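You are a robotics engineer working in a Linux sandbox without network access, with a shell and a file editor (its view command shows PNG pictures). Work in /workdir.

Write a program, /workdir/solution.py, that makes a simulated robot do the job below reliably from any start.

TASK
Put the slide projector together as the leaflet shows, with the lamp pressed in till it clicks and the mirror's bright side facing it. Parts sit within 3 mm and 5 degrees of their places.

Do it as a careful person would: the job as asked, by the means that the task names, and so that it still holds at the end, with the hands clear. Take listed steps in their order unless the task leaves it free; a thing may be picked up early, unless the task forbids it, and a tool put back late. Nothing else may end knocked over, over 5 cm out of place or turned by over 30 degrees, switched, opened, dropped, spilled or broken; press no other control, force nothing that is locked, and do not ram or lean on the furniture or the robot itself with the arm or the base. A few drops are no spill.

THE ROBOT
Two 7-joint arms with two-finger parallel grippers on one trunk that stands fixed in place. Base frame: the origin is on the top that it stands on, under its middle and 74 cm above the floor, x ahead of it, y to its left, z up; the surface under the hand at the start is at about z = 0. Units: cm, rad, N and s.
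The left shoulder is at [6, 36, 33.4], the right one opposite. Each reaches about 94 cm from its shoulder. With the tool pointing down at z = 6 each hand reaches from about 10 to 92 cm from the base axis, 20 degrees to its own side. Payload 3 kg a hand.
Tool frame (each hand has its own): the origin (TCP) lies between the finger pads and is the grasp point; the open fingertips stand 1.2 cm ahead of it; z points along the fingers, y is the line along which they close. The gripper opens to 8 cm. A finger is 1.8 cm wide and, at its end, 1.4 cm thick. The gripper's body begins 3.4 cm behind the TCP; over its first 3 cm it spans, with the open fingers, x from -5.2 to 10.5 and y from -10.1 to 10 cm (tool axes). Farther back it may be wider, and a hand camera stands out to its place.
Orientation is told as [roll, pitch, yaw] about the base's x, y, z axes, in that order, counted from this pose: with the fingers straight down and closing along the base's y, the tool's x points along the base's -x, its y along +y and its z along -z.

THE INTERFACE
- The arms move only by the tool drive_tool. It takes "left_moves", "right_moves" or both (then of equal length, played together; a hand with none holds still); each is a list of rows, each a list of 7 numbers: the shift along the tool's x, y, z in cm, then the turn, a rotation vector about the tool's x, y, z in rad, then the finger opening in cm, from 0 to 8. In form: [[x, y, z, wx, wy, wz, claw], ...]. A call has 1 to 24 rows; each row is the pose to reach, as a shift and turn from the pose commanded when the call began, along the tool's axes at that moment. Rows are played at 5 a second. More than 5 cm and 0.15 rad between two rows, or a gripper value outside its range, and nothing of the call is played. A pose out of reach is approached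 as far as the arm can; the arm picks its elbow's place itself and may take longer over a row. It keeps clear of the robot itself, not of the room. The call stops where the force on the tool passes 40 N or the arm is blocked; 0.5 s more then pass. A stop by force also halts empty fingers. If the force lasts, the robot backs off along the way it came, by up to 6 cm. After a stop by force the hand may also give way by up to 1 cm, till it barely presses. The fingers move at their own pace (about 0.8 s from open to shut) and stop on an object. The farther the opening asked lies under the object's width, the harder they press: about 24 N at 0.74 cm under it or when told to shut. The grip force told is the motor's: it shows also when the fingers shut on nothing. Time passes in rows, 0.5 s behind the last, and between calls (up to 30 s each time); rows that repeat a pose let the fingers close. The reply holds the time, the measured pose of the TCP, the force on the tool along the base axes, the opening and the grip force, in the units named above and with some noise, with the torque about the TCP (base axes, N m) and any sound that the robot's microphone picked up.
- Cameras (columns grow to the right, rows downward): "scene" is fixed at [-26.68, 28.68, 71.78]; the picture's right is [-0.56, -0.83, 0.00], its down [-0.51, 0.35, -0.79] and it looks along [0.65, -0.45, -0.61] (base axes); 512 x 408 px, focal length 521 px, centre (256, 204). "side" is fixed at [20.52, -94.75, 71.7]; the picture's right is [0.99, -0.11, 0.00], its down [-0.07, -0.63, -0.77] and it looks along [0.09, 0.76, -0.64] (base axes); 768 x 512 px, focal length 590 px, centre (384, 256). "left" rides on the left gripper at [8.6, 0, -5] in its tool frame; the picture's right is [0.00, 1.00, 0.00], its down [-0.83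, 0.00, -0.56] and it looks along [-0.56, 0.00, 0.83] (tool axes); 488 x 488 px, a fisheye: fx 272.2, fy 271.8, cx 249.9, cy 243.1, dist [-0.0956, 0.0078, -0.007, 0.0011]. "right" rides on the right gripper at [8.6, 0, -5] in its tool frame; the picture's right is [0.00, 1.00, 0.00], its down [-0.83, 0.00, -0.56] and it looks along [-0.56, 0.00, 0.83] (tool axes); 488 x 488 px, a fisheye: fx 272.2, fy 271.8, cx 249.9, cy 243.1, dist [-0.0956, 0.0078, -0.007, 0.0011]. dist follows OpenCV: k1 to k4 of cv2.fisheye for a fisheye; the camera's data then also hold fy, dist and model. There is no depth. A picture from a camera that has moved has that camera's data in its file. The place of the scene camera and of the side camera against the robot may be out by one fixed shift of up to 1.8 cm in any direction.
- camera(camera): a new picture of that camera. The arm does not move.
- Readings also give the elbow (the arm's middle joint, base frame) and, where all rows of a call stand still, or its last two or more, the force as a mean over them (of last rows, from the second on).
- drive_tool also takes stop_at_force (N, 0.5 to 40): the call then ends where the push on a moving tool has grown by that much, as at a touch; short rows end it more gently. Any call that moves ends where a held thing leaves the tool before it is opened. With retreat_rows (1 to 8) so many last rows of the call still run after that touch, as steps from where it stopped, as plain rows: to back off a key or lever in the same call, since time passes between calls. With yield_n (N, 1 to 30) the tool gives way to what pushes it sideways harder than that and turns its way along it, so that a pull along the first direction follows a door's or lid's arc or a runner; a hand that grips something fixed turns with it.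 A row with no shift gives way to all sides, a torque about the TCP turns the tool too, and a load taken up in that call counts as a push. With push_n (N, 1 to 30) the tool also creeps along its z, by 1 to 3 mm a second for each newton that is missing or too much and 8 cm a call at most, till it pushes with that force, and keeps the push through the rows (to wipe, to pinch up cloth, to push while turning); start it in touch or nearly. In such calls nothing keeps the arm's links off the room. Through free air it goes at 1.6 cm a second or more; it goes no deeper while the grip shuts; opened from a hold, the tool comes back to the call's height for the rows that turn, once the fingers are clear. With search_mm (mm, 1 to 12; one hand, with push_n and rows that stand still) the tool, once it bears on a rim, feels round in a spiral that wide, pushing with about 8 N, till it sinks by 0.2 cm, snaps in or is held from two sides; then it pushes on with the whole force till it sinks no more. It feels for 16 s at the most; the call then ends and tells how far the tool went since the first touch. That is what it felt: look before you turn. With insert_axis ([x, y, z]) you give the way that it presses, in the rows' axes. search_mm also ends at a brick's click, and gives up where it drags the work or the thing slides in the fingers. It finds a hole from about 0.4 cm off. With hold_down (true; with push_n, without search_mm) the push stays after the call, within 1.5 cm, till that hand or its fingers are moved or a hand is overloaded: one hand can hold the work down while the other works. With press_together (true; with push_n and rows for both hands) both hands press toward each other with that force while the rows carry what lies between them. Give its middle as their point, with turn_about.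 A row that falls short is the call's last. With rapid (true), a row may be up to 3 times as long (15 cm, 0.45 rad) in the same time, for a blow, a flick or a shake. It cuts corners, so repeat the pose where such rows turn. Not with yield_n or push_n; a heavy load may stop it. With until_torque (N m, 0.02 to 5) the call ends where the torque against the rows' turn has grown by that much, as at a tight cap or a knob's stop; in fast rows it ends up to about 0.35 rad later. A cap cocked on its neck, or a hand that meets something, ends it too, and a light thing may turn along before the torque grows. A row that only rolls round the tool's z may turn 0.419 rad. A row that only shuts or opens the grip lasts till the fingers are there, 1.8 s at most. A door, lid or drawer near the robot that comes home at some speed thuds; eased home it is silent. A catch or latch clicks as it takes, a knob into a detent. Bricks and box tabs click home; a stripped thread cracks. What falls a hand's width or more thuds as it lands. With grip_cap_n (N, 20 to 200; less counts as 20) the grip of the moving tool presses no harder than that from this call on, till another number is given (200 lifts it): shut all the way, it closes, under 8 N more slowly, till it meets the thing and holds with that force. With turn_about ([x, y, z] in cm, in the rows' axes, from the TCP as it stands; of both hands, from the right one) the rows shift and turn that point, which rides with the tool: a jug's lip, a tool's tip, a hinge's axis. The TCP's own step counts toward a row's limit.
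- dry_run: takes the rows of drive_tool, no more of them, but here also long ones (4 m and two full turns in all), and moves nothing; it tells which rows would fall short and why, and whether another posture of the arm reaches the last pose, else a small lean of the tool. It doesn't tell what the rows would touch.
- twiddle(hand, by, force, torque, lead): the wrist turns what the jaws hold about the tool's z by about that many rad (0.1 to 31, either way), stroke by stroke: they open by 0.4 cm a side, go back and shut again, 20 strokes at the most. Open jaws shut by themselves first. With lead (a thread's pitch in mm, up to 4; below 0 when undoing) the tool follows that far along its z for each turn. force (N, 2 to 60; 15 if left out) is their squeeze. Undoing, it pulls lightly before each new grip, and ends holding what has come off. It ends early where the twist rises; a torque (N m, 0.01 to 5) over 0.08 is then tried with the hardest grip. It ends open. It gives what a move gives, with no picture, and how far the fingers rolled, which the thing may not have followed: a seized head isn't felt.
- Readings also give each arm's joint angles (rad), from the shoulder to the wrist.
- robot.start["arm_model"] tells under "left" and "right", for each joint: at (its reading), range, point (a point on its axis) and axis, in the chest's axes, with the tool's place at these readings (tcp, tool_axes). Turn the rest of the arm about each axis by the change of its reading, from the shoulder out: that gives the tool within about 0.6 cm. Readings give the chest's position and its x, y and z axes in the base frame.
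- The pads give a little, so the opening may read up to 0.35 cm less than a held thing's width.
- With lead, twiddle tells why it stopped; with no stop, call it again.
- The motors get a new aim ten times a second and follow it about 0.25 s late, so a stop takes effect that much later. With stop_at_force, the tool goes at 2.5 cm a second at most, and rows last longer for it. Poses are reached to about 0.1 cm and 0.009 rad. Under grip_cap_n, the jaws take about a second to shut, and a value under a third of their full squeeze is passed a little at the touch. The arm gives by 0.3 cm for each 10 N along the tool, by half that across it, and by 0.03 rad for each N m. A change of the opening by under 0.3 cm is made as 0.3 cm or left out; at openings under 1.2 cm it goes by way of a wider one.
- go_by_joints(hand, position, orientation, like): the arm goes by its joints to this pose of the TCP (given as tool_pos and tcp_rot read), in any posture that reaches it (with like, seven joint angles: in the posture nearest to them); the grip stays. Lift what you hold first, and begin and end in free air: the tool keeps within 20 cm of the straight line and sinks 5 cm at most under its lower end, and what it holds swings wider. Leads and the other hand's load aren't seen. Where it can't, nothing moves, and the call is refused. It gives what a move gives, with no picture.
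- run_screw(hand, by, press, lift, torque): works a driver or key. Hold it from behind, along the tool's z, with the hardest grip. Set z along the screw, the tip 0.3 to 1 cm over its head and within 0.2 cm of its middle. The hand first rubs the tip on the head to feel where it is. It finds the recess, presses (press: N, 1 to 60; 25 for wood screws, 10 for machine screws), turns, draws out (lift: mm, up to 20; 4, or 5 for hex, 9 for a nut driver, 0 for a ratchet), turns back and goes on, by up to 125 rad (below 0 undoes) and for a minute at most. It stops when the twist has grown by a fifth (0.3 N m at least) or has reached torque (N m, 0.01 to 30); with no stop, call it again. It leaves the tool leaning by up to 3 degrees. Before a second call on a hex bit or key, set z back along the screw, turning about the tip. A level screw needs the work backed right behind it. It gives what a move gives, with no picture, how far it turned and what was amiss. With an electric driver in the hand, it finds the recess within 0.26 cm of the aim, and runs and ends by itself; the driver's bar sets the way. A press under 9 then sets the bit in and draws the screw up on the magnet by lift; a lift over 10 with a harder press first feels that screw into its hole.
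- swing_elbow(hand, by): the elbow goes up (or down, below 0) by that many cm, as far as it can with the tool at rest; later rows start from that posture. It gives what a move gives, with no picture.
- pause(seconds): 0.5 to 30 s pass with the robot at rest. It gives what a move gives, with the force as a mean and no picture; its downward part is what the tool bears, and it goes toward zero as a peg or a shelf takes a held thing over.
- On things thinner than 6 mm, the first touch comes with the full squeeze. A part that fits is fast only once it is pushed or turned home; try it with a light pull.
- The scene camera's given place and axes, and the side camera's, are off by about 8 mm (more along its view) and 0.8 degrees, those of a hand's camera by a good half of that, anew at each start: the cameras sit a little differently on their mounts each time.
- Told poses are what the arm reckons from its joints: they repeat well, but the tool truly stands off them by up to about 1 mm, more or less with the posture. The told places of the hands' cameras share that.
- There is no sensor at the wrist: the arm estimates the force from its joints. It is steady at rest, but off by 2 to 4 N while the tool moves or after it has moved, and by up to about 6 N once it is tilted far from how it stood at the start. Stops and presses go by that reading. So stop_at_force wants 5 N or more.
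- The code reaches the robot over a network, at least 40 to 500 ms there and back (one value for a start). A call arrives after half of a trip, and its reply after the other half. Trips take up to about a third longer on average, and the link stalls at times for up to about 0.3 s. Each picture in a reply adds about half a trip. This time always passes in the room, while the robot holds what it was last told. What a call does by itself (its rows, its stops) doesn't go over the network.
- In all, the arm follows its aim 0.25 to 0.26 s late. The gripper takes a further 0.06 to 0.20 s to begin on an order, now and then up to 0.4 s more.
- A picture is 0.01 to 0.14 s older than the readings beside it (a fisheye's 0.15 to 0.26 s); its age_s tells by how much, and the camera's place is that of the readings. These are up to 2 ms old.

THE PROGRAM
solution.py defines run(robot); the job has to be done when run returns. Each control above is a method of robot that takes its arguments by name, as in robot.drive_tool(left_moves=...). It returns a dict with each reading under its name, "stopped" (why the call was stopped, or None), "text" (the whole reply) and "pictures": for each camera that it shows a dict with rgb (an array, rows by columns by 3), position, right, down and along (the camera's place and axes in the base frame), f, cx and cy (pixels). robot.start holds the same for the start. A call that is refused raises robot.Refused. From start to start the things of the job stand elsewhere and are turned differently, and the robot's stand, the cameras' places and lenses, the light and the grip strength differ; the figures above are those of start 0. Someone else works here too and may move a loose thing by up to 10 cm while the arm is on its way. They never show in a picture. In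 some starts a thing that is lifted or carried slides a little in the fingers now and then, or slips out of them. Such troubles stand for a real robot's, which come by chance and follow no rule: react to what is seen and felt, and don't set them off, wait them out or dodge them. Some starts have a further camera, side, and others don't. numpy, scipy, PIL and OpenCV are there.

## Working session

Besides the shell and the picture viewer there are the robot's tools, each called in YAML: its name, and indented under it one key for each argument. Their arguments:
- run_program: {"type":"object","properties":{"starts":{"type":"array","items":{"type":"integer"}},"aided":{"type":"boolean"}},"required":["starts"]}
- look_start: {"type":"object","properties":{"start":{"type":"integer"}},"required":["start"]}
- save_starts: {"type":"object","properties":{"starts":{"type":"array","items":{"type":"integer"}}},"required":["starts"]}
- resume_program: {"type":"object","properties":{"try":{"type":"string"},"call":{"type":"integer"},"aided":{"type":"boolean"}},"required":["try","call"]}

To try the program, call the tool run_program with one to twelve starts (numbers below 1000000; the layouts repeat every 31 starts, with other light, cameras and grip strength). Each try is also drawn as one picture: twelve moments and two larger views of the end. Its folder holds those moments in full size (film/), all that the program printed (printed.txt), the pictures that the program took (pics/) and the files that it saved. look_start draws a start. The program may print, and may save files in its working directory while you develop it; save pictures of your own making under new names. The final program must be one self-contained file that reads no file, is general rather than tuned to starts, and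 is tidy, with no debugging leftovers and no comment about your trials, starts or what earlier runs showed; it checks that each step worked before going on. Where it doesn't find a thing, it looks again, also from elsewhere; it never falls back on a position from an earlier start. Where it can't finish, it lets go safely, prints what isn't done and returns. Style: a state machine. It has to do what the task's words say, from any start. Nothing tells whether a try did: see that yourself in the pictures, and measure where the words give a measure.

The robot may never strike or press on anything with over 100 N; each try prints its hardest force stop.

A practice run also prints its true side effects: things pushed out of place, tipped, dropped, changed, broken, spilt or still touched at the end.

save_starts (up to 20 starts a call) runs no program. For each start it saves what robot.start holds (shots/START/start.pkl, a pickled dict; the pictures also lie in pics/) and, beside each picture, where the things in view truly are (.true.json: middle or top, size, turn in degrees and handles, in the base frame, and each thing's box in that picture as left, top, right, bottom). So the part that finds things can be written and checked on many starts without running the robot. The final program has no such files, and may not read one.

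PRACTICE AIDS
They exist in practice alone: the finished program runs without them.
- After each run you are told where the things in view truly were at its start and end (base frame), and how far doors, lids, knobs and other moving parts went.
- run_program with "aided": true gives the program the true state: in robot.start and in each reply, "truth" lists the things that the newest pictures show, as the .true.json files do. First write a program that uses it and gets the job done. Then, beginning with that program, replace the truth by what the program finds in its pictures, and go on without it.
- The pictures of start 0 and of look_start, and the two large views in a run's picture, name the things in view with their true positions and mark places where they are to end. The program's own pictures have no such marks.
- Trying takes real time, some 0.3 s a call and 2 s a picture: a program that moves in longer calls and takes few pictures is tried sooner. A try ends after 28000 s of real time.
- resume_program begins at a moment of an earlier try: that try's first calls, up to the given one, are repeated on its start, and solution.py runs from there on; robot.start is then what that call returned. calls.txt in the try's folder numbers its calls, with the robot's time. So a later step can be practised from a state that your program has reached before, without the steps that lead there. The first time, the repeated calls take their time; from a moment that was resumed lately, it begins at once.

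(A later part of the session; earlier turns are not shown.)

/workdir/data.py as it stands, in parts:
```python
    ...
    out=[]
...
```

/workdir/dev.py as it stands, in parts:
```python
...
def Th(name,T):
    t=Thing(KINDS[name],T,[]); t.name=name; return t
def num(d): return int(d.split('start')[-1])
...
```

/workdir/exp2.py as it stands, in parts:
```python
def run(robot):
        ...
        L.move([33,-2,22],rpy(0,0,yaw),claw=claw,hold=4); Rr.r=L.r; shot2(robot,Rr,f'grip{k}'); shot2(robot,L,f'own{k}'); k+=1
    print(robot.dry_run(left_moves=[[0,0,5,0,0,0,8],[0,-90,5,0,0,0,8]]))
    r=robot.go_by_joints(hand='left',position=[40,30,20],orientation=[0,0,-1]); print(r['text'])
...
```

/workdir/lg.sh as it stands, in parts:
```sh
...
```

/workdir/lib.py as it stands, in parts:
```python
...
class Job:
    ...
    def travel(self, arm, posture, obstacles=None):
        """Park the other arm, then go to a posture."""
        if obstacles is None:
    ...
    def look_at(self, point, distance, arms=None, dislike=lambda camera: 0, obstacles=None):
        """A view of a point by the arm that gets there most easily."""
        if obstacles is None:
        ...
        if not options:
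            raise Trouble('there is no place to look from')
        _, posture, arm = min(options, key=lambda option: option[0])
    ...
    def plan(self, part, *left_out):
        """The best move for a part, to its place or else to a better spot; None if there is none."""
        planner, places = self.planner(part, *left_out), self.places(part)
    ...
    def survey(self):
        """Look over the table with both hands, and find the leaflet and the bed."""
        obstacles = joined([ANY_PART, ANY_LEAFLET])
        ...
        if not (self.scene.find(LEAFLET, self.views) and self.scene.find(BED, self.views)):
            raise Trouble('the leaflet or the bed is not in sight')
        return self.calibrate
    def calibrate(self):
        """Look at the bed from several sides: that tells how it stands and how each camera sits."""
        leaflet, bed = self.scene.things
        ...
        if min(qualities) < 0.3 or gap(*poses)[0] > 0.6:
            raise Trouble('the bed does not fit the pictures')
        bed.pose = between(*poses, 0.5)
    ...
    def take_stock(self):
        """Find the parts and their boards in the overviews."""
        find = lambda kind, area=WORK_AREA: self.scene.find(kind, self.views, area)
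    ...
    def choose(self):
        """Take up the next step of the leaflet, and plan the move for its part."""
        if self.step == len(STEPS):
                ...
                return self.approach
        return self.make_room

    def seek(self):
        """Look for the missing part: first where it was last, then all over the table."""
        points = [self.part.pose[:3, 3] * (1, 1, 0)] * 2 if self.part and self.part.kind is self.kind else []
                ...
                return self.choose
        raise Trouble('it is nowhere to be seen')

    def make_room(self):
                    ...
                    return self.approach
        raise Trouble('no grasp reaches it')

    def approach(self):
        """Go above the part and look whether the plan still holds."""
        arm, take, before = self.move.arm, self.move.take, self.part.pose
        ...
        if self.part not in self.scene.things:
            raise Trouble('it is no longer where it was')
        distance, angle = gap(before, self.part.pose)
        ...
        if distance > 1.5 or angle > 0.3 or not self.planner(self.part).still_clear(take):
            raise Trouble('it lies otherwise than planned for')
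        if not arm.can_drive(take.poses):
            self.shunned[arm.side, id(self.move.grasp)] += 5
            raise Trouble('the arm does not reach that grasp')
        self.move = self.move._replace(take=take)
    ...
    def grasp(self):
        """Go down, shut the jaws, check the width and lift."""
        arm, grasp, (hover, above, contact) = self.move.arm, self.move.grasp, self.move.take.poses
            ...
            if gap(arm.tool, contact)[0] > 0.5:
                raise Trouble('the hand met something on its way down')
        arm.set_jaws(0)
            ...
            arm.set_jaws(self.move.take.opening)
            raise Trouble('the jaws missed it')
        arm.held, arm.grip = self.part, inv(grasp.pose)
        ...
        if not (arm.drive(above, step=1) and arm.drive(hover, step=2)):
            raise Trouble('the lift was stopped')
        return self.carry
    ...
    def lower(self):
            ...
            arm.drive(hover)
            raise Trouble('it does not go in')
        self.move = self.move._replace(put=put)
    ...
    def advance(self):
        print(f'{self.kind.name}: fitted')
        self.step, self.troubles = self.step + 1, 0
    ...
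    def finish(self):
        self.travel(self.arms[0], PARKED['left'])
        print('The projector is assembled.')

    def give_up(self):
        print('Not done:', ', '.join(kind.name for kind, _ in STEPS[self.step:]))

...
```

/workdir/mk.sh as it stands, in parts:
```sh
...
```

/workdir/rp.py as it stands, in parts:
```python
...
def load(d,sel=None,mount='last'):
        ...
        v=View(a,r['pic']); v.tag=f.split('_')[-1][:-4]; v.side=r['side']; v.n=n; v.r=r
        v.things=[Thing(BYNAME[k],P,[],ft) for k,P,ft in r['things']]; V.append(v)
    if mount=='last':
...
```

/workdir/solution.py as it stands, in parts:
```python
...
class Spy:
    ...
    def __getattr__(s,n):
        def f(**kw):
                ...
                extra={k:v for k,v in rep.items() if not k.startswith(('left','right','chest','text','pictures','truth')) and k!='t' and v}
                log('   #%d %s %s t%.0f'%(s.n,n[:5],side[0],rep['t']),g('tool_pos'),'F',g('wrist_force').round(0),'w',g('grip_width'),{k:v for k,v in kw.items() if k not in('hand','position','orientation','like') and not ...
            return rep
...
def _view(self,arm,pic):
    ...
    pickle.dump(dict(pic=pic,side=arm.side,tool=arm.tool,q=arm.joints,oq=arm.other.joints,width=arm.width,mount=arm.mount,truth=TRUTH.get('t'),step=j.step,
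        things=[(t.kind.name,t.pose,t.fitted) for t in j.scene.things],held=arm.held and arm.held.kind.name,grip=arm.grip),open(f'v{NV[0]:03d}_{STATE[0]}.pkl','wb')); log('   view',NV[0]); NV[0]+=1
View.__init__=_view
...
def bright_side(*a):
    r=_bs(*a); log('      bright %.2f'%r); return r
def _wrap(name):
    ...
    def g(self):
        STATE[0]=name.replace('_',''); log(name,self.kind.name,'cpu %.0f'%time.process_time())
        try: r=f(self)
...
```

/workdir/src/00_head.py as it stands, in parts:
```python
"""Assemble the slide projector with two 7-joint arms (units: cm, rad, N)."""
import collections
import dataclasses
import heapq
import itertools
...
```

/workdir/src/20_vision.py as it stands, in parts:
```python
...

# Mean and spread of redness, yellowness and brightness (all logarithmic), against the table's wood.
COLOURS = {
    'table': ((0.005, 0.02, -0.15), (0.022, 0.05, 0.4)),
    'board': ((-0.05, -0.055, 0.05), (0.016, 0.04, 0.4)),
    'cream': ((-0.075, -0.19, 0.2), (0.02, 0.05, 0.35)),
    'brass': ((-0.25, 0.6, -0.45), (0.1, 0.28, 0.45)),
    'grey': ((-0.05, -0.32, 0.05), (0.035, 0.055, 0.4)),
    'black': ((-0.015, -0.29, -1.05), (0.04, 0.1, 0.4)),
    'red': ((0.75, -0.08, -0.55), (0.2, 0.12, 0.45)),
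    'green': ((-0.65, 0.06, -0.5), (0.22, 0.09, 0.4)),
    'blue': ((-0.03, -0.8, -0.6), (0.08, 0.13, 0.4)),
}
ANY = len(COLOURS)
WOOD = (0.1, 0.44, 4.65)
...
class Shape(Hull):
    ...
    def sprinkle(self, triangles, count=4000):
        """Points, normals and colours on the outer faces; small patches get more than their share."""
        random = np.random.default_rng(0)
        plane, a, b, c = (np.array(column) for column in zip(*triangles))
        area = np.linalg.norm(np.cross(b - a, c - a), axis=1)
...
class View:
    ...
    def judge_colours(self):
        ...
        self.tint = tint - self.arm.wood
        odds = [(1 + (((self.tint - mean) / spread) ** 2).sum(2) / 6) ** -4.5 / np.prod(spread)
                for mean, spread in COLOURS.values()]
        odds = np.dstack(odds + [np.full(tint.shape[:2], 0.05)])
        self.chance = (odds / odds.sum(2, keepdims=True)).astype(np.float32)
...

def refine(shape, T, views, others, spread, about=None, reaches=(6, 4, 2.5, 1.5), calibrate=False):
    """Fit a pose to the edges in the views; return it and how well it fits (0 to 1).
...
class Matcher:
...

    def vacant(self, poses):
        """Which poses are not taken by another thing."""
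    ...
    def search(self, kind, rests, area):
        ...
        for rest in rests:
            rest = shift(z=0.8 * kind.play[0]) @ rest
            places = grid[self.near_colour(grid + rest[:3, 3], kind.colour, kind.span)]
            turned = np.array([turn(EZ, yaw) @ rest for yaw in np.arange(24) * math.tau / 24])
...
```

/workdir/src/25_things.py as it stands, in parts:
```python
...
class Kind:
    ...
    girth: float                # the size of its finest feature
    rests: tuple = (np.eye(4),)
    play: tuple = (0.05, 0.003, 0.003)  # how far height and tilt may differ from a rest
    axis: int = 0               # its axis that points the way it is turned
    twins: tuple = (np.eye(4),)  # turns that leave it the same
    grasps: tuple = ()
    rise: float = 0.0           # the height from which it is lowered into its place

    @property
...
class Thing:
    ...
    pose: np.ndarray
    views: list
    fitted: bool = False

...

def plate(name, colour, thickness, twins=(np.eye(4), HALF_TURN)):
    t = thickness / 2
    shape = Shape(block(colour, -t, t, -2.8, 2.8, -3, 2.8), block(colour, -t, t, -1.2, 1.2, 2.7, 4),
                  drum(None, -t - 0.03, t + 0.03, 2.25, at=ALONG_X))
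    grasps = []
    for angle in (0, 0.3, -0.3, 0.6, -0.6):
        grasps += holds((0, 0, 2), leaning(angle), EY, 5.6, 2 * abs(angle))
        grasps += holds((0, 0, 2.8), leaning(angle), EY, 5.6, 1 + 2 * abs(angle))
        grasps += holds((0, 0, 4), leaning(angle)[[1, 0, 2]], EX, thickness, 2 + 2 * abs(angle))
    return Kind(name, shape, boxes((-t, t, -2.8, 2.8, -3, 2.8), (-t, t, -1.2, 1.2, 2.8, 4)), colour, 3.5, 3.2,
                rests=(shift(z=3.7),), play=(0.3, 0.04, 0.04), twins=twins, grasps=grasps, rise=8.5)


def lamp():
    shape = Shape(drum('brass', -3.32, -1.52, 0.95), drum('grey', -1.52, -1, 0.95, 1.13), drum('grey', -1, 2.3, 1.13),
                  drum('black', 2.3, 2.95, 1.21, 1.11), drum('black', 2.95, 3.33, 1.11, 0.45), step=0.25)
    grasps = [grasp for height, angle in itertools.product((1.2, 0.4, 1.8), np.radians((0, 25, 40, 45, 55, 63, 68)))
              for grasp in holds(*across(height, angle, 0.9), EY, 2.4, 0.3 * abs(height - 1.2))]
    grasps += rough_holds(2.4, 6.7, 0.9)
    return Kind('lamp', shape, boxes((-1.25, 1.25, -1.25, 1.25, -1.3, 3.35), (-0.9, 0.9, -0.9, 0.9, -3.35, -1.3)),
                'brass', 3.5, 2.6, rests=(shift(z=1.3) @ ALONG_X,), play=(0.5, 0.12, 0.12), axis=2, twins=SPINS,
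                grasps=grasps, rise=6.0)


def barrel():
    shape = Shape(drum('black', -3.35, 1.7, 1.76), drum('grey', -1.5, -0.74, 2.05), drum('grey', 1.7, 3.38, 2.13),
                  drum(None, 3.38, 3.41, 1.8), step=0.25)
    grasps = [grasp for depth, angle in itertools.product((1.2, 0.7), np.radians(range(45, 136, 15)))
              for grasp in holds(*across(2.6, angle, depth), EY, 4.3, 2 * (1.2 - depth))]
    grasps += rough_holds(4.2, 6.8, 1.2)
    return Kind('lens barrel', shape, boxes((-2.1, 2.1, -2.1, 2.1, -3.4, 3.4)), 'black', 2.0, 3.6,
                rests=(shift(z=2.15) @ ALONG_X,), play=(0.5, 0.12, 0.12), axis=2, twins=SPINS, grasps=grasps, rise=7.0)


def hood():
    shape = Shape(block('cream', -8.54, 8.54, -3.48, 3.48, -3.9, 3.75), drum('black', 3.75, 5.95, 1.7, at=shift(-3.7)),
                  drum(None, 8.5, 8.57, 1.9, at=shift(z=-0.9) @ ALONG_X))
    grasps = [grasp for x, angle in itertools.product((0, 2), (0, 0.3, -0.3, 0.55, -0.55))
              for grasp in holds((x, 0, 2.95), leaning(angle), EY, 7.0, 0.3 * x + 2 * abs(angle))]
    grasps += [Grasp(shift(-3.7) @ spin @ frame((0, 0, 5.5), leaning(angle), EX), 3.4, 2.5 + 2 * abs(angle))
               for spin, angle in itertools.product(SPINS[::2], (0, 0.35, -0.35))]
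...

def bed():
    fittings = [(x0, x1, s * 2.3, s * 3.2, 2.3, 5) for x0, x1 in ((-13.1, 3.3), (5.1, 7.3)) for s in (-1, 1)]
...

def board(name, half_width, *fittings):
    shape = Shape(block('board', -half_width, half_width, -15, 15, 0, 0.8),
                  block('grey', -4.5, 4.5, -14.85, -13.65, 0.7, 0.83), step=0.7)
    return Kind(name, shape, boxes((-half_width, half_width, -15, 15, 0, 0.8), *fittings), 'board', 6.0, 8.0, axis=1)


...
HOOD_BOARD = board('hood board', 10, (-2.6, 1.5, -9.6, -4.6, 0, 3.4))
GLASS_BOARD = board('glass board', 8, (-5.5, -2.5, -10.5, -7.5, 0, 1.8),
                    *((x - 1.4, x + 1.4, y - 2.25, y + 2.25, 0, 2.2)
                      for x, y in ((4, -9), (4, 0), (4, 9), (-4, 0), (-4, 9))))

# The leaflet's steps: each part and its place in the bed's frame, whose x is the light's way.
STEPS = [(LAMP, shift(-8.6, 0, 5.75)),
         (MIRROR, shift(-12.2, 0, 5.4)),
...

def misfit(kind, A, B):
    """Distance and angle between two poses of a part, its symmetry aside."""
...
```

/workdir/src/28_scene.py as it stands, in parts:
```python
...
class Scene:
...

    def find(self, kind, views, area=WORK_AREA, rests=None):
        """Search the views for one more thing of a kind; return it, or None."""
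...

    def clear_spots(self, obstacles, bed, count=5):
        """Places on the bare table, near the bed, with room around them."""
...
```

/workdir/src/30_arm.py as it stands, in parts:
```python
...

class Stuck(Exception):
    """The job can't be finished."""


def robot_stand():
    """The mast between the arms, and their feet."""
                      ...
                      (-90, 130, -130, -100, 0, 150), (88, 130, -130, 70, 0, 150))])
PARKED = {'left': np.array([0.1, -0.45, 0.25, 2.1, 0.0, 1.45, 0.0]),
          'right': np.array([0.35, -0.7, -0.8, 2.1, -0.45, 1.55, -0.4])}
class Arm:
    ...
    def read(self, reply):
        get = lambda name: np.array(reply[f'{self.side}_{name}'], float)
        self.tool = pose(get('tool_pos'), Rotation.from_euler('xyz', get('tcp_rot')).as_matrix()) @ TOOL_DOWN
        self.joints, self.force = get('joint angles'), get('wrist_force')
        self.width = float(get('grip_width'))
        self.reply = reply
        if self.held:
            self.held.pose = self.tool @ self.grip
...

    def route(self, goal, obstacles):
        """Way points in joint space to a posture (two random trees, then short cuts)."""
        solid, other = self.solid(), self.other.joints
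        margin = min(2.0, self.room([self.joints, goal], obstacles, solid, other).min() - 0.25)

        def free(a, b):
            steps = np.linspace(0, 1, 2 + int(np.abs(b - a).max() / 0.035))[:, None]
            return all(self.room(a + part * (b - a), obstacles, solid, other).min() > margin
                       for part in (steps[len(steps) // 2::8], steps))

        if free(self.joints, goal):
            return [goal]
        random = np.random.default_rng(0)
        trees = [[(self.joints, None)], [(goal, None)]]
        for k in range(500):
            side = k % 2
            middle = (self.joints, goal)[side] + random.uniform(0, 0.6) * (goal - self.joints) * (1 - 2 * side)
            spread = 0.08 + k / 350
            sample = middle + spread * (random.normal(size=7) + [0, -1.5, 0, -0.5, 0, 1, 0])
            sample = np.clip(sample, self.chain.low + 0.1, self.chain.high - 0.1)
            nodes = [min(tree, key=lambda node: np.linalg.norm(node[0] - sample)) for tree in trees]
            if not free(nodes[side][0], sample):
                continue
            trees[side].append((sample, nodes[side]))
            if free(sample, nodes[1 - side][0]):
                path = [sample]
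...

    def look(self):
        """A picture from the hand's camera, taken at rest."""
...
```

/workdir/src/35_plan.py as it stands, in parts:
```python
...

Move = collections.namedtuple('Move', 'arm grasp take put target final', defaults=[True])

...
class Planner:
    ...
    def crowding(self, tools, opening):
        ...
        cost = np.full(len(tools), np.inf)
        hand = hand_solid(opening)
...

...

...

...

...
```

View /workdir/view/sheet.png

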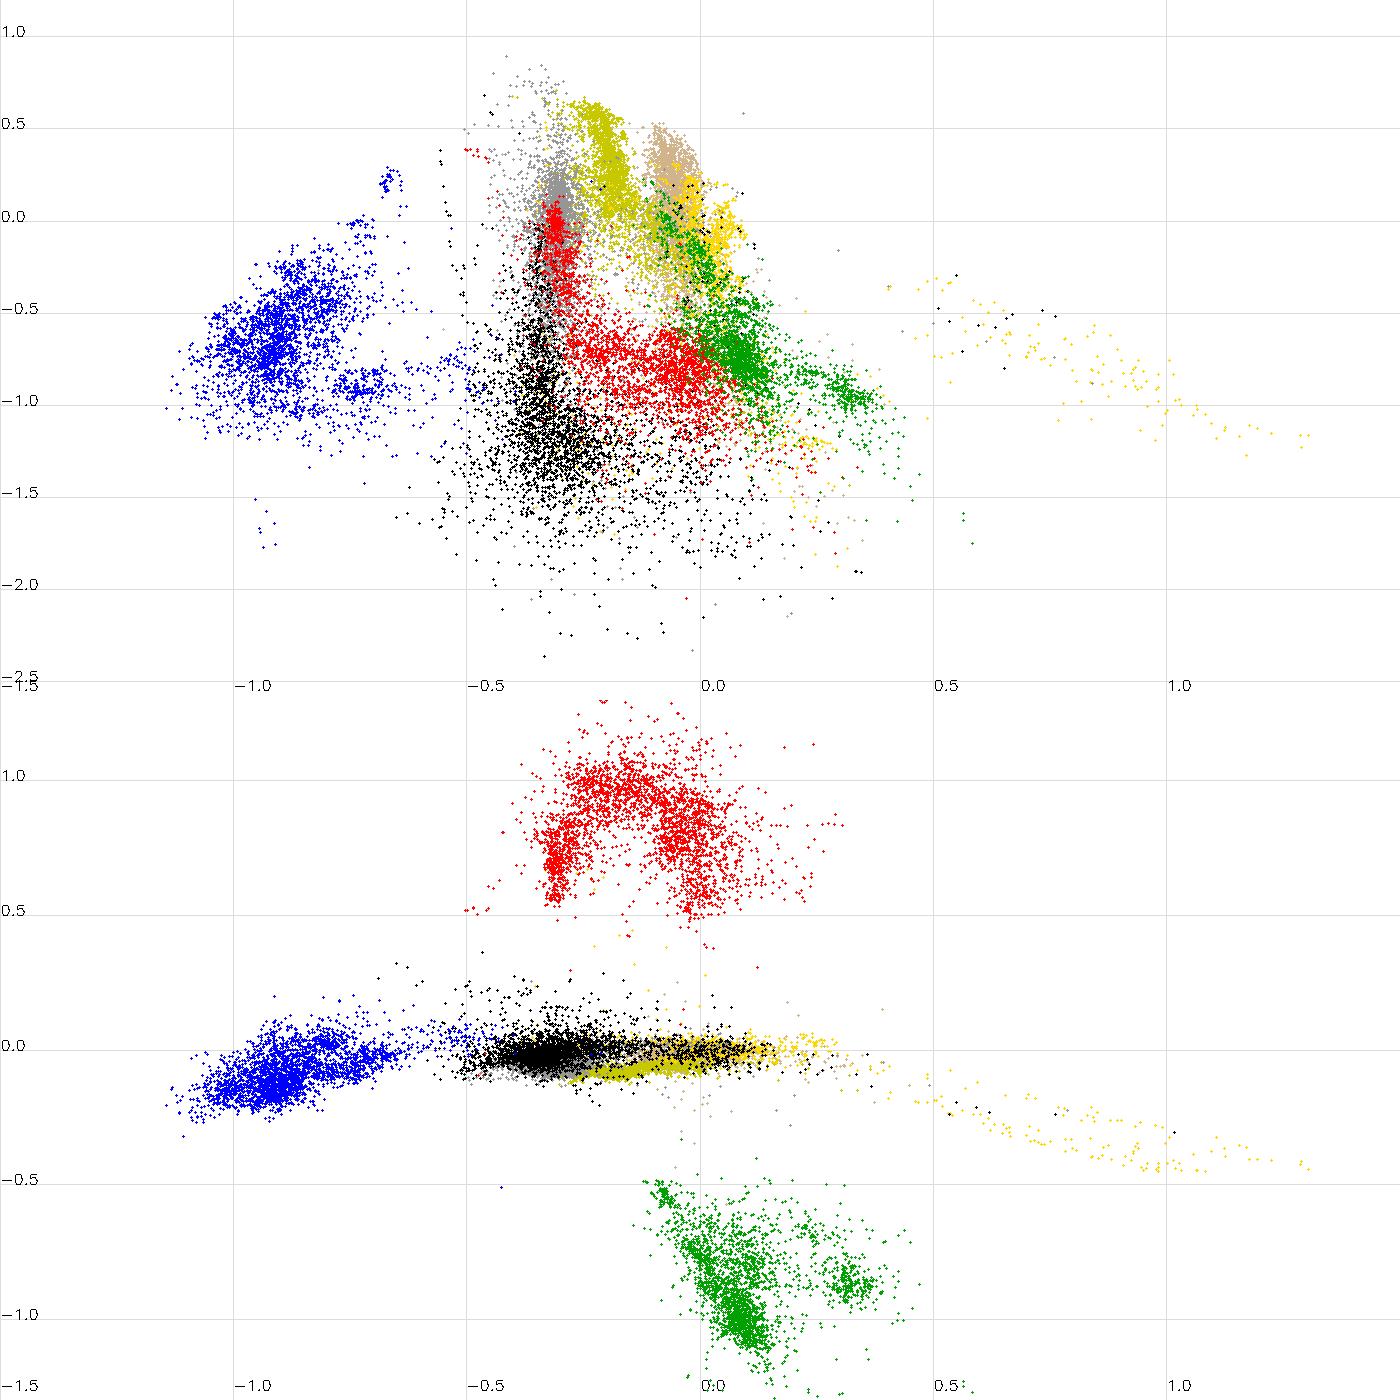

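```bash
cd /workdir && W=210 ./lg.sh 014 "choose lamp" 70 | grep -v "condenser'\|mirror'\|filter'\|carrier'" | sed "s/{'stops so far[^}]*}//" | head -42; python3 - <<'EOF'
import sys; sys.path.insert(0,'/workdir')
from dev import *
for n in range(31):
    tt=start_things(n); print(n,[(t.name[:4],t.t['centre'][2],t.t['tilt']) for t in tt if t.name in('lamp','barrel','hood')],end=' | ')
EOF
```

```text
choose lamp cpu 27
 move lamp left final w 2.4 [-0.58 0 1.2] [0.71 0 -0.71] take [49.47 25.34 2.09] [-0.69 -0.12 -0.71] 4.2 put [34.21 -6.74 7.01] [-0.61 0.35 -0.71] 3.4
approach lamp cpu 27
 #41 drive l t72 [49.49 25.39 10.08] F [2. 0 1.] w 4.21 
 #42 drive l t73 [49.49 25.39 10.08] F [2. 0 1.] w 4.21 
 view 10
 bright 0.75
 search condenser 0.40 (([42.62, 7.78, 3.8]), ([-0.03, -0.99, 0.15])) 0s
 search condenser 0.34 (([32.9 , 7.44, 3.94]), ([0.08, 1. , 0.01])) 0s
 settle ['lamp'] 0.67 [48.35 25.15 1.51] [0.06 0.02 0.01 0 -0.01 0.01]
 settle ['lamp'] 0.66 [48.36 25.15 1.48] [-0.07 -0.1 0.07 0 -0.01 -0.03]
 settle ['lamp'] 0.67 [48.35 25.15 1.48] [0.01 0 0 0 0 0]
grasp lamp cpu 30
 #45 drive l t76 [49.45 25.39 10.06] F [0 1. 1.] w 4.21 
 #46 drive l t79 [49.5 25.33 4.08] F [-1. 0 0] w 4.21 {'saf': 9} 
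 #47 drive l t81 [49.54 25.34 2.11] F [0 0 1.] w 4.21 {'saf': 9} 
 #48 drive l t83 [49.53 25.34 2.09] F [0 0 1.] w 2.48 
 #49 drive l t84 [49.49 25.34 4.03] F [1. 1. 1.] w 2.48 
 #50 drive l t85 [49.45 25.34 10.12] F [2. 1. 0] w 2.48 
carry lamp cpu 30
lower lamp cpu 30
 #54 drive l t92 [34.19 -6.71 12.98] F [0 1. 0] w 2.48 
 view 11
 settle ['lamp'] 0.57 [33.64 -6.34 11.82] [-0.05 -0.03 0.01 0.01 -0.02 -0.01]
 #56 drive l t93 [34.27 -6.77 12.95] F [-2. 1. 0] w 2.48 
 #57 drive l t97 [34.26 -6.72 7.18] F [-1. 0 3.] w 2.48 {'saf': 8} {'stopped': "stopped in row 16 (left hand): the force on the tool changed by as much as was asked; the commanded pose now lies on the row's lin
release lamp cpu 30
 #58 drive l t98 [34.26 -6.72 7.18] F [0 -1. 2.] w 3.38 
 #59 drive l t100 [34.28 -6.77 12.92] F [-1. 1. 0] w 3.38 
inspect lamp cpu 30
 #60 drive l t100 [34.28 -6.78 12.91] F [-1. 1. 0] w 3.38 
 view 12
 settle ['lamp'] 0.37 [33.88 -6.5 5.96] [0.18 -0.06 0.15 0.01 0.02 -0.01]
 settle ['lamp'] 0.38 [33.8 -6.43 5.9] [-0.11 -0.16 0.22 0.03 -0.04 -0.01]
 settle ['lamp'] 0.37 [33.99 -6.57 6.04] [0 0 0 0 0 0]
press lamp cpu 30
 #64 drive l t106 [33.68 -6.45 16.31] F [0 -1. 0] w 0.0 
 #65 drive l t107 [33.69 -6.46 12.37] F [0 0 0] w 0.0 
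 #66 drive l t112 [33.75 -6.67 10.33] F [0 0 1.] w 0.0 {'saf': 32} {'stopped': 'stopped in row 21 (left hand): the force on the tool passed its limit at 40 N (the readings are from after the stop); the commande
 #67 drive l t113 [33.72 -6.36 16.34] F [0 1. -1.] w 0.0 
advance lamp cpu 30
choose mirror cpu 30
0 [('barr', 2.9, 1), ('hood', 5.8, 0), ('lamp', 1.3, 90)] | 1 [('barr', 2.9, 1), ('hood', 5.8, 0), ('lamp', 2.0, 72)] | 2 [('barr', 2.1, 1), ('hood', 5.8, 0), ('lamp', 1.3, 90)] | 3 [('barr', 2.1, 1), ('hood', 5.8, 5), ('lamp', 1.3, 90)] | 4 [('barr', 2.7, 10), ('hood', 5.9, 0), ('lamp', 1.3, 90)] | 5 [('barr', 2.9, 1), ('hood', 5.8, 5), ('lamp', 1.6, 97)] | 6 [('barr', 2.9, 1), ('hood', 5.1, 0), ('lamp', 1.3, 90)] | 7 [('barr', 2.1, 1), ('hood', 5.8, 0), ('lamp', 1.3, 90)] | 8 [('barr', 2.1, 1), ('hood', 5.9, 0), ('lamp', 1.3, 90)] | 9 [('barr', 2.2, 59), ('hood', 5.8, 0), ('lamp', 1.3, 90)] | 10 [('barr', 2.1, 1), ('hood', 5.8, 0), ('lamp', 1.3, 90)] | 11 [('barr', 2.9, 1), ('hood', 5.8, 0), ('lamp', 1.3, 90)] | 12 [('barr', 2.9, 1), ('hood', 5.8, 0), ('lamp', 1.7, 78)] | 13 [('barr', 2.9, 1), ('hood', 5.8, 0), ('lamp', 2.1, 90)] | 14 [('barr', 2.1, 1), ('hood', 5.9, 0), ('lamp', 1.3, 90)] | 15 [('barr', 2.1, 1), ('hood', 5.8, 0), ('lamp', 1.3, 90)] | 16 [('barr', 2.1, 1), ('hood', 5.8, 0), ('lamp', 1.3, 90)] | 17 [('barr', 2.1, 1), ('hood', 5.1, 0), ('lamp', 1.3, 90)] | 18 [('barr', 2.1, 1), ('hood', 5.8, 0), ('lamp', 2.1, 90)] | 19 [('barr', 2.9, 1), ('hood', 5.9, 0), ('lamp', 1.3, 90)] | 20 [('barr', 2.1, 1), ('hood', 5.7, 12), ('lamp', 1.3, 90)] | 21 [('barr', 2.9, 1), ('hood', 5.8, 0), ('lamp', 1.3, 90)] | 22 [('barr', 2.9, 1), ('hood', 5.8, 0), ('lamp', 1.3, 90)] | 23 [('barr', 2.1, 1), ('hood', 5.8, 0), ('lamp', 1.3, 90)] | 24 [('barr', 2.9, 1), ('hood', 5.8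, 0), ('lamp', 2.1, 90)] | 25 [('barr', 2.6, 15), ('hood', 5.8, 0), ('lamp', 1.3, 90)] | 26 [('barr', 2.9, 1), ('hood', 5.7, 6), ('lamp', 2.1, 90)] | 27 [('barr', 2.7, 10), ('hood', 5.8, 0), ('lamp', 1.3, 90)] | 28 [('barr', 2.9, 1), ('hood', 5.8, 0), ('lamp', 1.3, 90)] | 29 [('barr', 2.1, 1), ('hood', 5.8, 0), ('lamp', 1.4, 84)] | 30 [('barr', 2.9, 1), ('hood', 5.9, 0), ('lamp', 1.3, 90)] | 
```

```bash
cd /workdir && cp -r src src_old1 && python3 - <<'EOF'
import re
p='src/20_vision.py'; s=open(p).read()
a=s.index("COLOURS = {"); b=s.index("ANY = len")
s=s[:a]+'''COLOURS = {
    'table': [((0.005, 0.02, -0.15), (0.022, 0.05, 0.4))],
    'board': [((-0.05, -0.055, 0.05), (0.016, 0.04, 0.4))],
    'cream': [((-0.075, -0.19, 0.2), (0.02, 0.05, 0.35))],
    'brass': [((-0.25, 0.6, -0.45), (0.1, 0.28, 0.45))],
    'grey': [((-0.05, -0.32, 0.05), (0.035, 0.055, 0.4))],
    'black': [((-0.015, -0.3, -1.05), (0.04, 0.1, 0.4)), ((0.0, -0.08, -1.55), (0.045, 0.13, 0.3))],
    'red': [((0.8, -0.1, -0.6), (0.2, 0.13, 0.45))],
    'green': [((-0.75, 0.08, -0.6), (0.22, 0.11, 0.4))],
    'blue': [((-0.05, -0.85, -0.62), (0.08, 0.14, 0.4))],
}
'''+s[b:]
s=s.replace('''        odds = [(1 + (((self.tint - mean) / spread) ** 2).sum(2) / 6) ** -4.5 / np.prod(spread)
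                for mean, spread in COLOURS.values()]
''','''        odds = [sum((1 + (((self.tint - mean) / spread) ** 2).sum(2) / 6) ** -4.5 / np.prod(spread)
                    for mean, spread in shades) for shades in COLOURS.values()]
''')
s=s.replace("# Mean and spread of redness, yellowness and brightness (all logarithmic), against the table's wood.","# Per shade: mean and spread of redness, yellowness and brightness (all logarithmic), against the table's wood.")
open(p,'w').write(s)
EOF
./mk.sh tail.py; cat > t11.py <<'EOF'
from rp import *
def mk(r,r2,col='grey'): return Shape(drum('brass', -3.32, -1.52, 0.95), drum(col, -1.52, -0.9, 0.95, r), drum(col, -0.9, 2.3, r),
                  drum('black', 2.3, 2.95, r2, 1.11), drum('black', 2.95, 3.33, 1.11, 0.45), step=0.25)
SH=[mk(1.13,1.21),mk(1.22,1.22),mk(1.29,1.25),mk(1.29,1.21,None)]
R=[]; ims=[]
for d in RUNS+[rundir('014')]:
    if '014' in d: A,V=load(d,[10])
    else: A,V=session(d)
    tt=start_things(num(d)); lamp=[t for t in tt if t.name=='lamp'][0]
    if lamp.t['centre'][2] not in(1.3,2.1): continue
    oth=[t for t in tt if t is not lamp]
    for v in V:
        if not v.shows_well(lamp,oth,24): continue
        m=Matcher(LAMP.shape,[v],oth); T,q=m.search(LAMP,LAMP.rests,around(lamp.pose[:,3],3))
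        if q<.3: continue
        row=[]
        for sh in SH:
            m.shape=sh; P,q=m.settle(T,[.4,.4,.4,.1,.1,.1]); row+=[q,*(P[:3,3]-lamp.pose[:3,3]),P[2,2]]
            if sh is SH[2] and len(ims)<12: k=dataclasses.replace(LAMP,shape=sh); ims.append(overlay(v,[Thing(k,P,[])],3,(P[:3,3],70)))
        R.append(row)
R=np.array(R).reshape(len(R),-1,5); print(len(R)); print(np.median(R,0)); print(R.std(0))
save('view/sheet.png',grid(ims,4))
EOF
OMP_NUM_THREADS=1 python3 t11.py
```

```text
14
[[ 0.676 -0.017  0.02   0.076  0.031]
 [ 0.651 -0.023  0.002  0.061  0.027]
 [ 0.639 -0.027  0.01   0.016  0.027]
 [ 0.704 -0.011  0.016  0.049  0.02 ]]
[[0.04  0.039 0.075 0.104 0.014]
 [0.042 0.051 0.113 0.149 0.013]
 [0.057 0.048 0.078 0.101 0.013]
 [0.048 0.048 0.1   0.142 0.038]]
```

View /workdir/view/sheet.png

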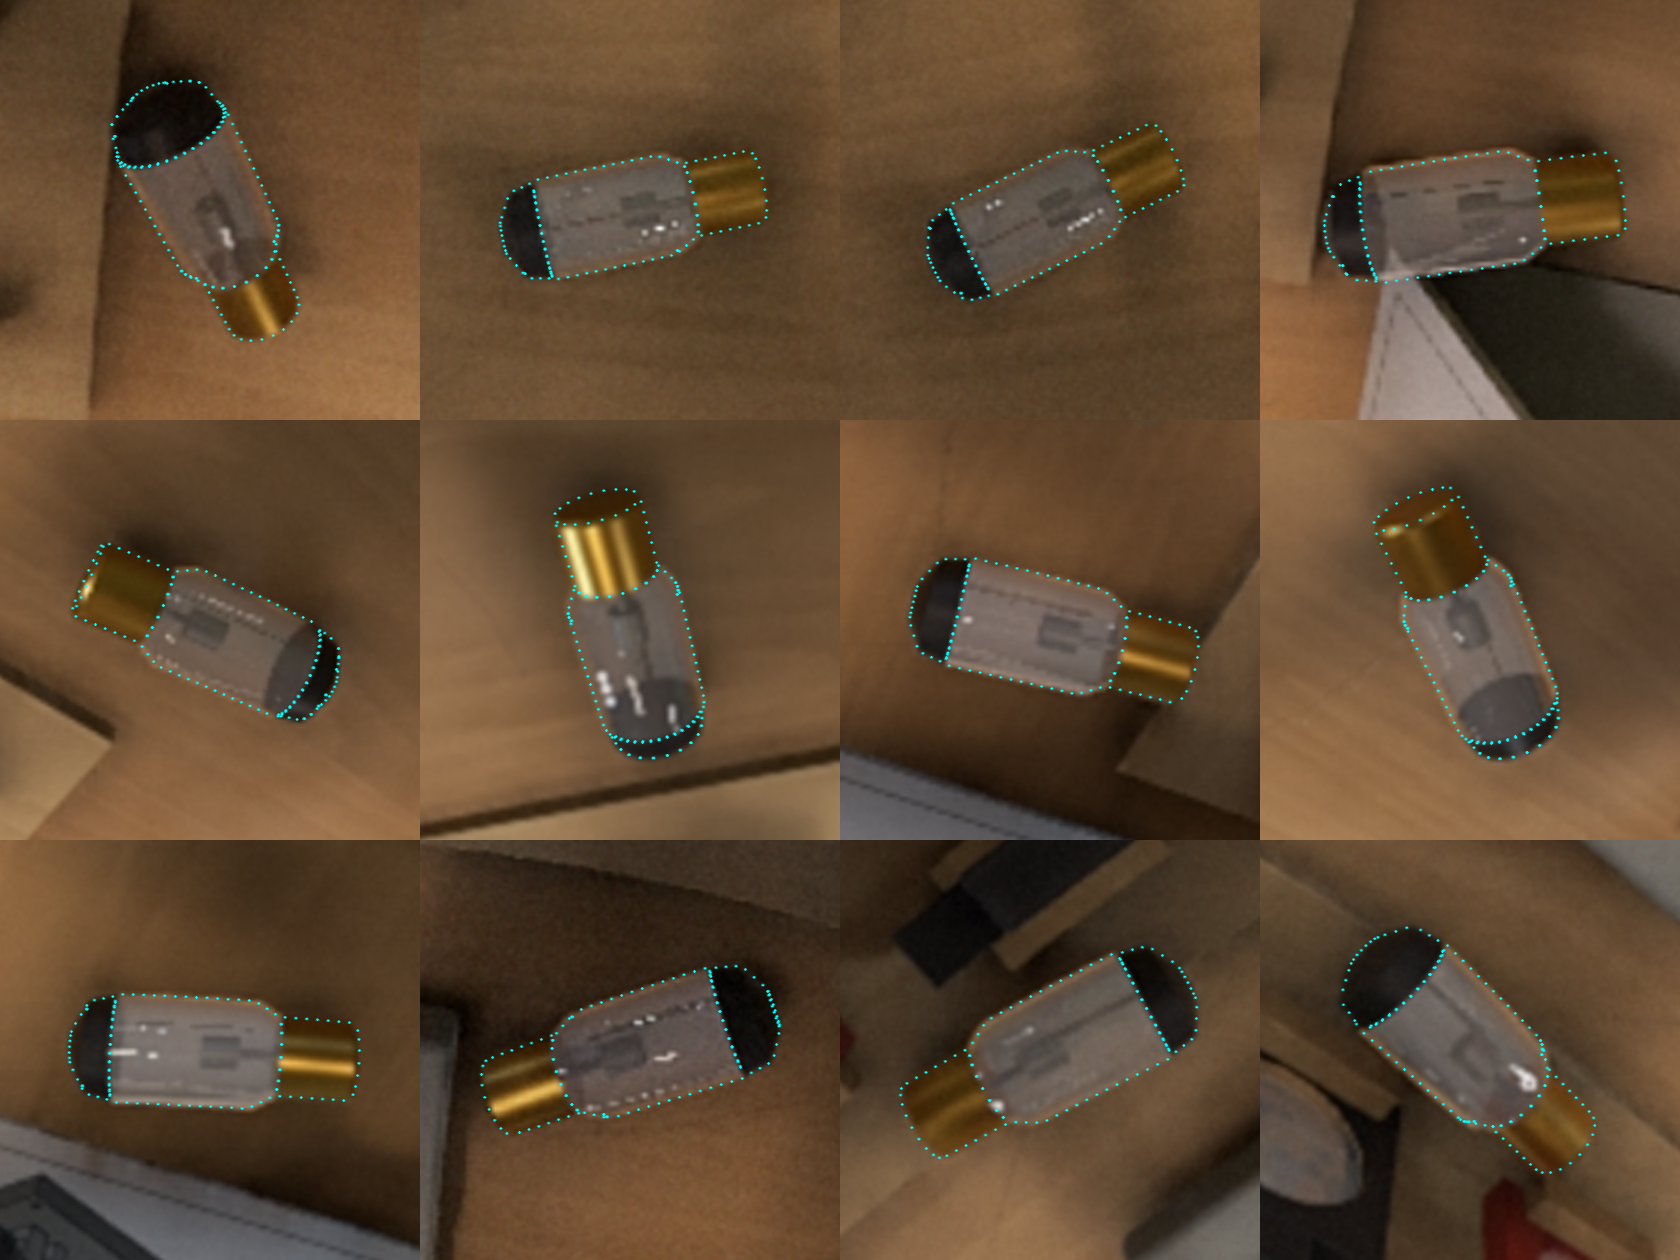

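```bash
cd /workdir && python3 - <<'EOF'
def sub(s,a,b):
    assert s.count(a)==1,(s.count(a),a); return s.replace(a,b)
p='src/25_things.py'; s=open(p).read()
s=sub(s,'''    rests: tuple = (np.eye(4),)
    play: tuple = (0.05, 0.003, 0.003)  # how far height and tilt may differ from a rest
''','''    rests: tuple = (np.eye(4),)  # how it may stand on the table, the usual way first
    level: float = 0.0          # the likely height of what it stands on
    play: tuple = (0.05, 0.003, 0.003)  # how far height and tilt may differ from that
''')
s=sub(s,'''    rise: float = 0.0           # the height from which it is lowered into its place
''','')
s=sub(s,'''    views: list
''','')
a=s.index('def plate('); b=s.index('def bed(')
s=s[:a]+'''def plate(name, colour, thickness, twins=(np.eye(4), HALF_TURN)):
    t = thickness / 2
    shape = Shape(block(colour, -t, t, -2.8, 2.8, -3, 2.8), block(colour, -t, t, -1.2, 1.2, 2.7, 4),
                  drum(None, -t - 0.03, t + 0.03, 2.25, at=ALONG_X))
    grasps = []
    for angle in (0, 0.3, -0.3, 0.6, -0.6):
        for height, cost in ((1.25, 0), (2, 1.2), (2.8, 2.2)):
            grasps += holds((0, 0, height), leaning(angle), EY, 5.6, cost + 2 * abs(angle))
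        grasps += holds((0, 0, 4), leaning(angle)[[1, 0, 2]], EX, thickness, 3 + 2 * abs(angle))
    for height, angle, side in itertools.product((0, 1.5, 2.5), (0.8, 1.0, 1.3, 1.57, 1.9), (np.eye(4), HALF_TURN)):
        grasps += [grasp._replace(pose=side @ grasp.pose)
                   for grasp in holds(*across(height, angle, t - 0.18), EY, 5.6, 4 + 0.2 * height)]
    rests = shift(z=3), shift(z=t) @ ALONG_X, shift(z=t) @ ALONG_X @ HALF_TURN
    return Kind(name, shape, boxes((-t, t, -2.8, 2.8, -3, 2.8), (-t, t, -1.2, 1.2, 2.8, 4)), colour, 3.5, 3.2,
                rests[:4 - len(twins)], 0.8, (0.3, 0.04, 0.04), twins=twins, grasps=grasps)


def lamp():
    shape = Shape(drum('brass', -3.32, -1.52, 0.95), drum('grey', -1.52, -0.9, 0.95, 1.29),
                  drum('grey', -0.9, 2.3, 1.29), drum('black', 2.3, 2.95, 1.25, 1.11),
                  drum('black', 2.95, 3.33, 1.11, 0.45), step=0.25)
    grasps = [grasp for height, angle in itertools.product((1.2, 0.4, 1.8), np.radians((0, 25, 40, 45, 55, 63, 68)))
              for grasp in holds(*across(height, angle, 1.05), EY, 2.5, 0.3 * abs(height - 1.2))]
    grasps += rough_holds(2.5, 6.7, 1.05)
    return Kind('lamp', shape, boxes((-1.3, 1.3, -1.3, 1.3, -1.3, 3.35), (-0.9, 0.9, -0.9, 0.9, -3.35, -1.3)),
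                'brass', 3.5, 2.6, (shift(z=1.3) @ ALONG_X, shift(z=3.33)), 0.4, (0.5, 0.12, 0.12), 2, SPINS, grasps)


def barrel():
    shape = Shape(drum('black', -3.35, 1.7, 1.76), drum('grey', -1.5, -0.74, 2.05), drum('grey', 1.7, 3.38, 2.13),
                  drum(None, 3.38, 3.41, 1.8), step=0.25)
    grasps = [grasp for depth, angle in itertools.product((1.7, 1.2, 0.7), np.radians(range(45, 136, 15)))
              for grasp in holds(*across(2.6, angle, depth), EY, 4.3, 2 * max(0, 1.2 - depth))]
    grasps += rough_holds(4.2, 6.8, 1.2)
    rests = shift(z=2.13) @ ALONG_X, shift(z=3.38), shift(z=3.38) @ ALONG_X @ ALONG_X
    return Kind('lens barrel', shape, boxes((-2.1, 2.1, -2.1, 2.1, -3.4, 3.4)), 'black', 2.0, 3.6,
                rests, 0.4, (0.5, 0.12, 0.12), 2, SPINS, grasps)


def hood():
    shape = Shape(block('cream', -8.54, 8.54, -3.48, 3.48, -3.9, 3.75), drum('black', 3.75, 5.95, 1.7, at=shift(-3.7)),
                  drum(None, 8.5, 8.57, 1.9, at=shift(z=-0.9) @ ALONG_X))
    grasps = [grasp for x, angle in itertools.product((0, 2), (0, 0.3, -0.3, 0.55, -0.55))
              for grasp in holds((x, 0, 2.95), leaning(angle), EY, 7.0, 0.3 * x + 2 * abs(angle))]
    grasps += [Grasp(shift(-3.7) @ spin @ frame((0, 0, 5.3), leaning(angle), EX), 3.4, 2.5 + 2 * abs(angle), True)
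               for spin, angle in itertools.product(SPINS[::2], (0, 0.35, -0.35))]
    return Kind('hood', shape, boxes((-8.55, 8.55, -3.5, 3.5, -3.9, 3.8), (-5.4, -2, -1.7, 1.7, 3.8, 6.2)), 'black',
                5.0, 5.0, (shift(z=3.9),), 0.5, (0.6, 0.12, 0.12), grasps=grasps)


'''+s[b:]
s=sub(s,'''def board(name, half_width, *fittings):
    shape = Shape(block('board', -half_width, half_width, -15, 15, 0, 0.8),
                  block('grey', -4.5, 4.5, -14.85, -13.65, 0.7, 0.83), step=0.7)
    return Kind(name, shape, boxes((-half_width, half_width, -15, 15, 0, 0.8), *fittings), 'board', 6.0, 8.0, axis=1)
''','''def board(name, half_width, holder, racks=()):
    cheeks = [(x + side - 0.25, x + side + 0.25, y - 2.25, y + 2.25, 0.7, 2.2) for x, y in racks for side in (-0.85, 0.85)]
    shape = Shape(block('board', -half_width, half_width, -15, 15, 0, 0.8),
                  block('grey', -4.5, 4.5, -14.85, -13.65, 0.7, 0.83), *(block(None, *span) for span in cheeks), step=0.7)
    solid = boxes((-half_width, half_width, -15, 15, 0, 0.8), holder,
                  *((x - 1.4, x + 1.4, y - 2.25, y + 2.25, 0, 2.2) for x, y in racks))
    return Kind(name, shape, solid, 'board', 6.0, 8.0, axis=1)
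''')
s=sub(s,'''(-5.5, -2.5, -10.5, -7.5, 0, 1.8),
                    *((x - 1.4, x + 1.4, y - 2.25, y + 2.25, 0, 2.2)
                      for x, y in ((4, -9), (4, 0), (4, 9), (-4, 0), (-4, 9))))''','''(-5.5, -2.5, -10.5, -7.5, 0, 1.8),
                    racks=((4, -9), (4, 0), (4, 9), (-4, 0), (-4, 9)))''')
s=sub(s,'''def misfit(''','''def levelled(kind, T):
    """The nearest pose in which a thing rests squarely on the table, on a board or on the bed."""
    T = squared(kind, T)
    rest = max(kind.rests, key=lambda rest: rest[2, :3] @ T[2, :3])
    upright = Rotation.align_vectors([EZ], [T[:3, :3] @ rest[2, :3]])[0].as_matrix()
    height = min(np.add(LEVELS, rest[2, 3]), key=lambda z: abs(z - T[2, 3]))
    return pose((*T[:2, 3], height), upright @ T[:3, :3])


def misfit(''')
s=sub(s,'''# The leaflet's steps''','''LEVELS = (0, 0.8, 2.4)

# The leaflet's steps''')
s=s.replace("shift(-8.6, 0, 5.75)","shift(-8.6, 0, 5.78)")
open(p,'w').write(s)

p='src/20_vision.py'; s=open(p).read()
s=sub(s,'''            rest = shift(z=0.8 * kind.play[0]) @ rest
''','')
s=sub(s,'''    def vacant(self''','''    def best_near(self, starts, spread, about=None):
        """The best fit, and its merit, from some poses, each taken as it is and polished."""
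        starts = [*starts, *(self.polish(T, spread, about) for T in starts)]
        return max((self.settle(T, spread, about) for T in starts), key=lambda fit: fit[1])

    def vacant(self''')
open(p,'w').write(s)

p='src/28_scene.py'; s=open(p).read()
a=s.index('    def find(self'); b=s.index('    def clear_spots')
s=s[:a]+'''    def find(self, kind, views, area=WORK_AREA, anyhow=False):
        """Search the views for one more thing of a kind, standing as usual or anyhow; return it, or None."""
        rests = [shift(z=kind.level) @ kind.rests[0]]
        if anyhow:
            rests = [shift(z=level) @ rest for rest in kind.rests for level in LEVELS]
        T, merit = Matcher(kind.shape, views, self.things).search(kind, rests, area)
        if merit < LEAST_MERIT:
            return None
        self.things.append(Thing(kind, squared(kind, T)))
        return self.things[-1]

    def follow(self, part, view):
        """Fit a loose part to a view, at rest or else leaning; tell whether it is still about where it was."""
        kind, others = part.kind, self.others(part)
        matcher = Matcher(kind.shape, [view], others)
        T, merit = matcher.best_near([part.pose], np.array([0.3, 0.3, 0.3, 0.06, 0.06, 0.08]))
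        at_rest = matcher.best_near([levelled(kind, T)], np.array([0.3, 0.3, 0.02, 0.004, 0.004, 0.08]))
        if at_rest[1] > 0.93 * merit:
            T, merit = at_rest
        if merit < LEAST_MERIT:
            return False
        part.pose = squared(kind, T)
        if kind is MIRROR and bright_side(part.pose, view, others) < -0.2:
            part.pose = part.pose @ HALF_TURN
        return True

    def follow_held(self, view, rough):
        """Fit the grip of the part in the view's own hand; tell whether the part is seen there."""
        arm, part = view.arm, view.arm.held
        matcher = Matcher(part.kind.shape, [view], self.others(part))
        spread = np.array([0.6, 0.1, 0.6, 0.1, 0.25, 0.3] if rough else [0.6, 0.04, 0.6, 0.015, 0.15, 0.015])
        T, merit = matcher.best_near([part.pose, shift(z=-1.2) @ part.pose], spread, arm.tool)
        if merit < 1.3 * LEAST_MERIT:
            swung = [shift(z=-drop) @ arm.tool @ turn(EY, angle) @ arm.grip
                     for drop in (0, 2) for angle in (-1, -0.5, 0.5, 1)]
            T, merit = matcher.best_near([T, *swung], spread, arm.tool)
        if merit < LEAST_MERIT:
            return False
        part.pose, arm.grip = T, inv(arm.tool) @ T
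        if part.kind is MIRROR and bright_side(T, view, self.others(part)) < -0.2:
            part.pose, arm.grip = T @ HALF_TURN, arm.grip @ HALF_TURN
        return True

    def update(self, view, wanted=None):
        """Follow the wanted part and those that a view shows well; one that has gone is searched for nearby."""
        gone = [part for part in self.loose() if (part is wanted or view.shows_well(part, self.others(part)))
                and not self.follow(part, view)]
        self.things = self.others(*gone)
        for part in gone:
            found = self.find(part.kind, [view], around(part.pose[:, 3], 13), anyhow=True)
            if found and not self.follow(found, view):
                self.things.remove(found)

'''+s[b:]
open(p,'w').write(s)

p='src/30_arm.py'; s=open(p).read()
s=sub(s,'''PARKED = {''','''# Between tasks the hands keep above anything that may stand on the table.
ANY_PART = boxes((-20, 80, -100, 50, -10, 11))
SAFE_HEIGHT = 13.0
PARKED = {''')
a=s.index('    def route('); b=s.index("        random = np.random.default_rng(0)\n        trees")
s=s[:a]+'''    def route(self, goal, obstacles):
        """Way points in joint space to a posture: straight, in a low arch, or else round about."""
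        ends, solid, other = np.array([self.joints, goal]), self.solid(), self.other.joints
        sink = min(0, box_gaps(self.chain.tool(ends), solid, ANY_PART).min() - 2)
        obstacles = joined([obstacles, moved(shift(z=sink), ANY_PART)])
        margin = min(2.0, self.room(ends, obstacles, solid, other).min() - 0.25)

        def free(a, b):
            steps = np.linspace(0, 1, 2 + int(np.abs(b - a).max() / 0.035))[:, None]
            return all(self.room(a + part * (b - a), obstacles, solid, other).min() > margin
                       for part in (steps[len(steps) // 2::8], steps))

        if free(*ends):
            return [goal]
        for rise, points in itertools.product((3, 6, 10, 16), ([ends.mean(0)], ends)):
            lifted = [self.chain.follow(q, [shift(z=rise) @ self.chain.tool(q)]) for q in points]
            if all(path is not None and self.chain.slack(path[-1]) > 0.05 for path in lifted):
                path = [self.joints, *(path[-1] for path in lifted), goal]
                if all(map(free, path, path[1:])):
                    return path[1:]
        return self.detour(goal, free)

    def detour(self, goal, free):
        """Way points found by two random trees, with short cuts."""
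'''+s[b:]
s=sub(s,'''        self.reply = reply
''','''        self.reply, self.heard = reply, reply.get('heard') or ''
''')
open(p,'w').write(s)

p='src/35_plan.py'; s=open(p).read()
s=sub(s,"def way(self, arm, at, grasp, opening, rise, slants):","def way(self, arm, at, grasp, opening, slants):")
s=sub(s,'''        hand = hand_solid(opening)
        for slant in slants:
''','''        hand = hand_solid(opening)
        rise = max(6, SAFE_HEIGHT - apply(at, self.kind.shape.corners)[:, 2].min())
        for slant in slants:
''')
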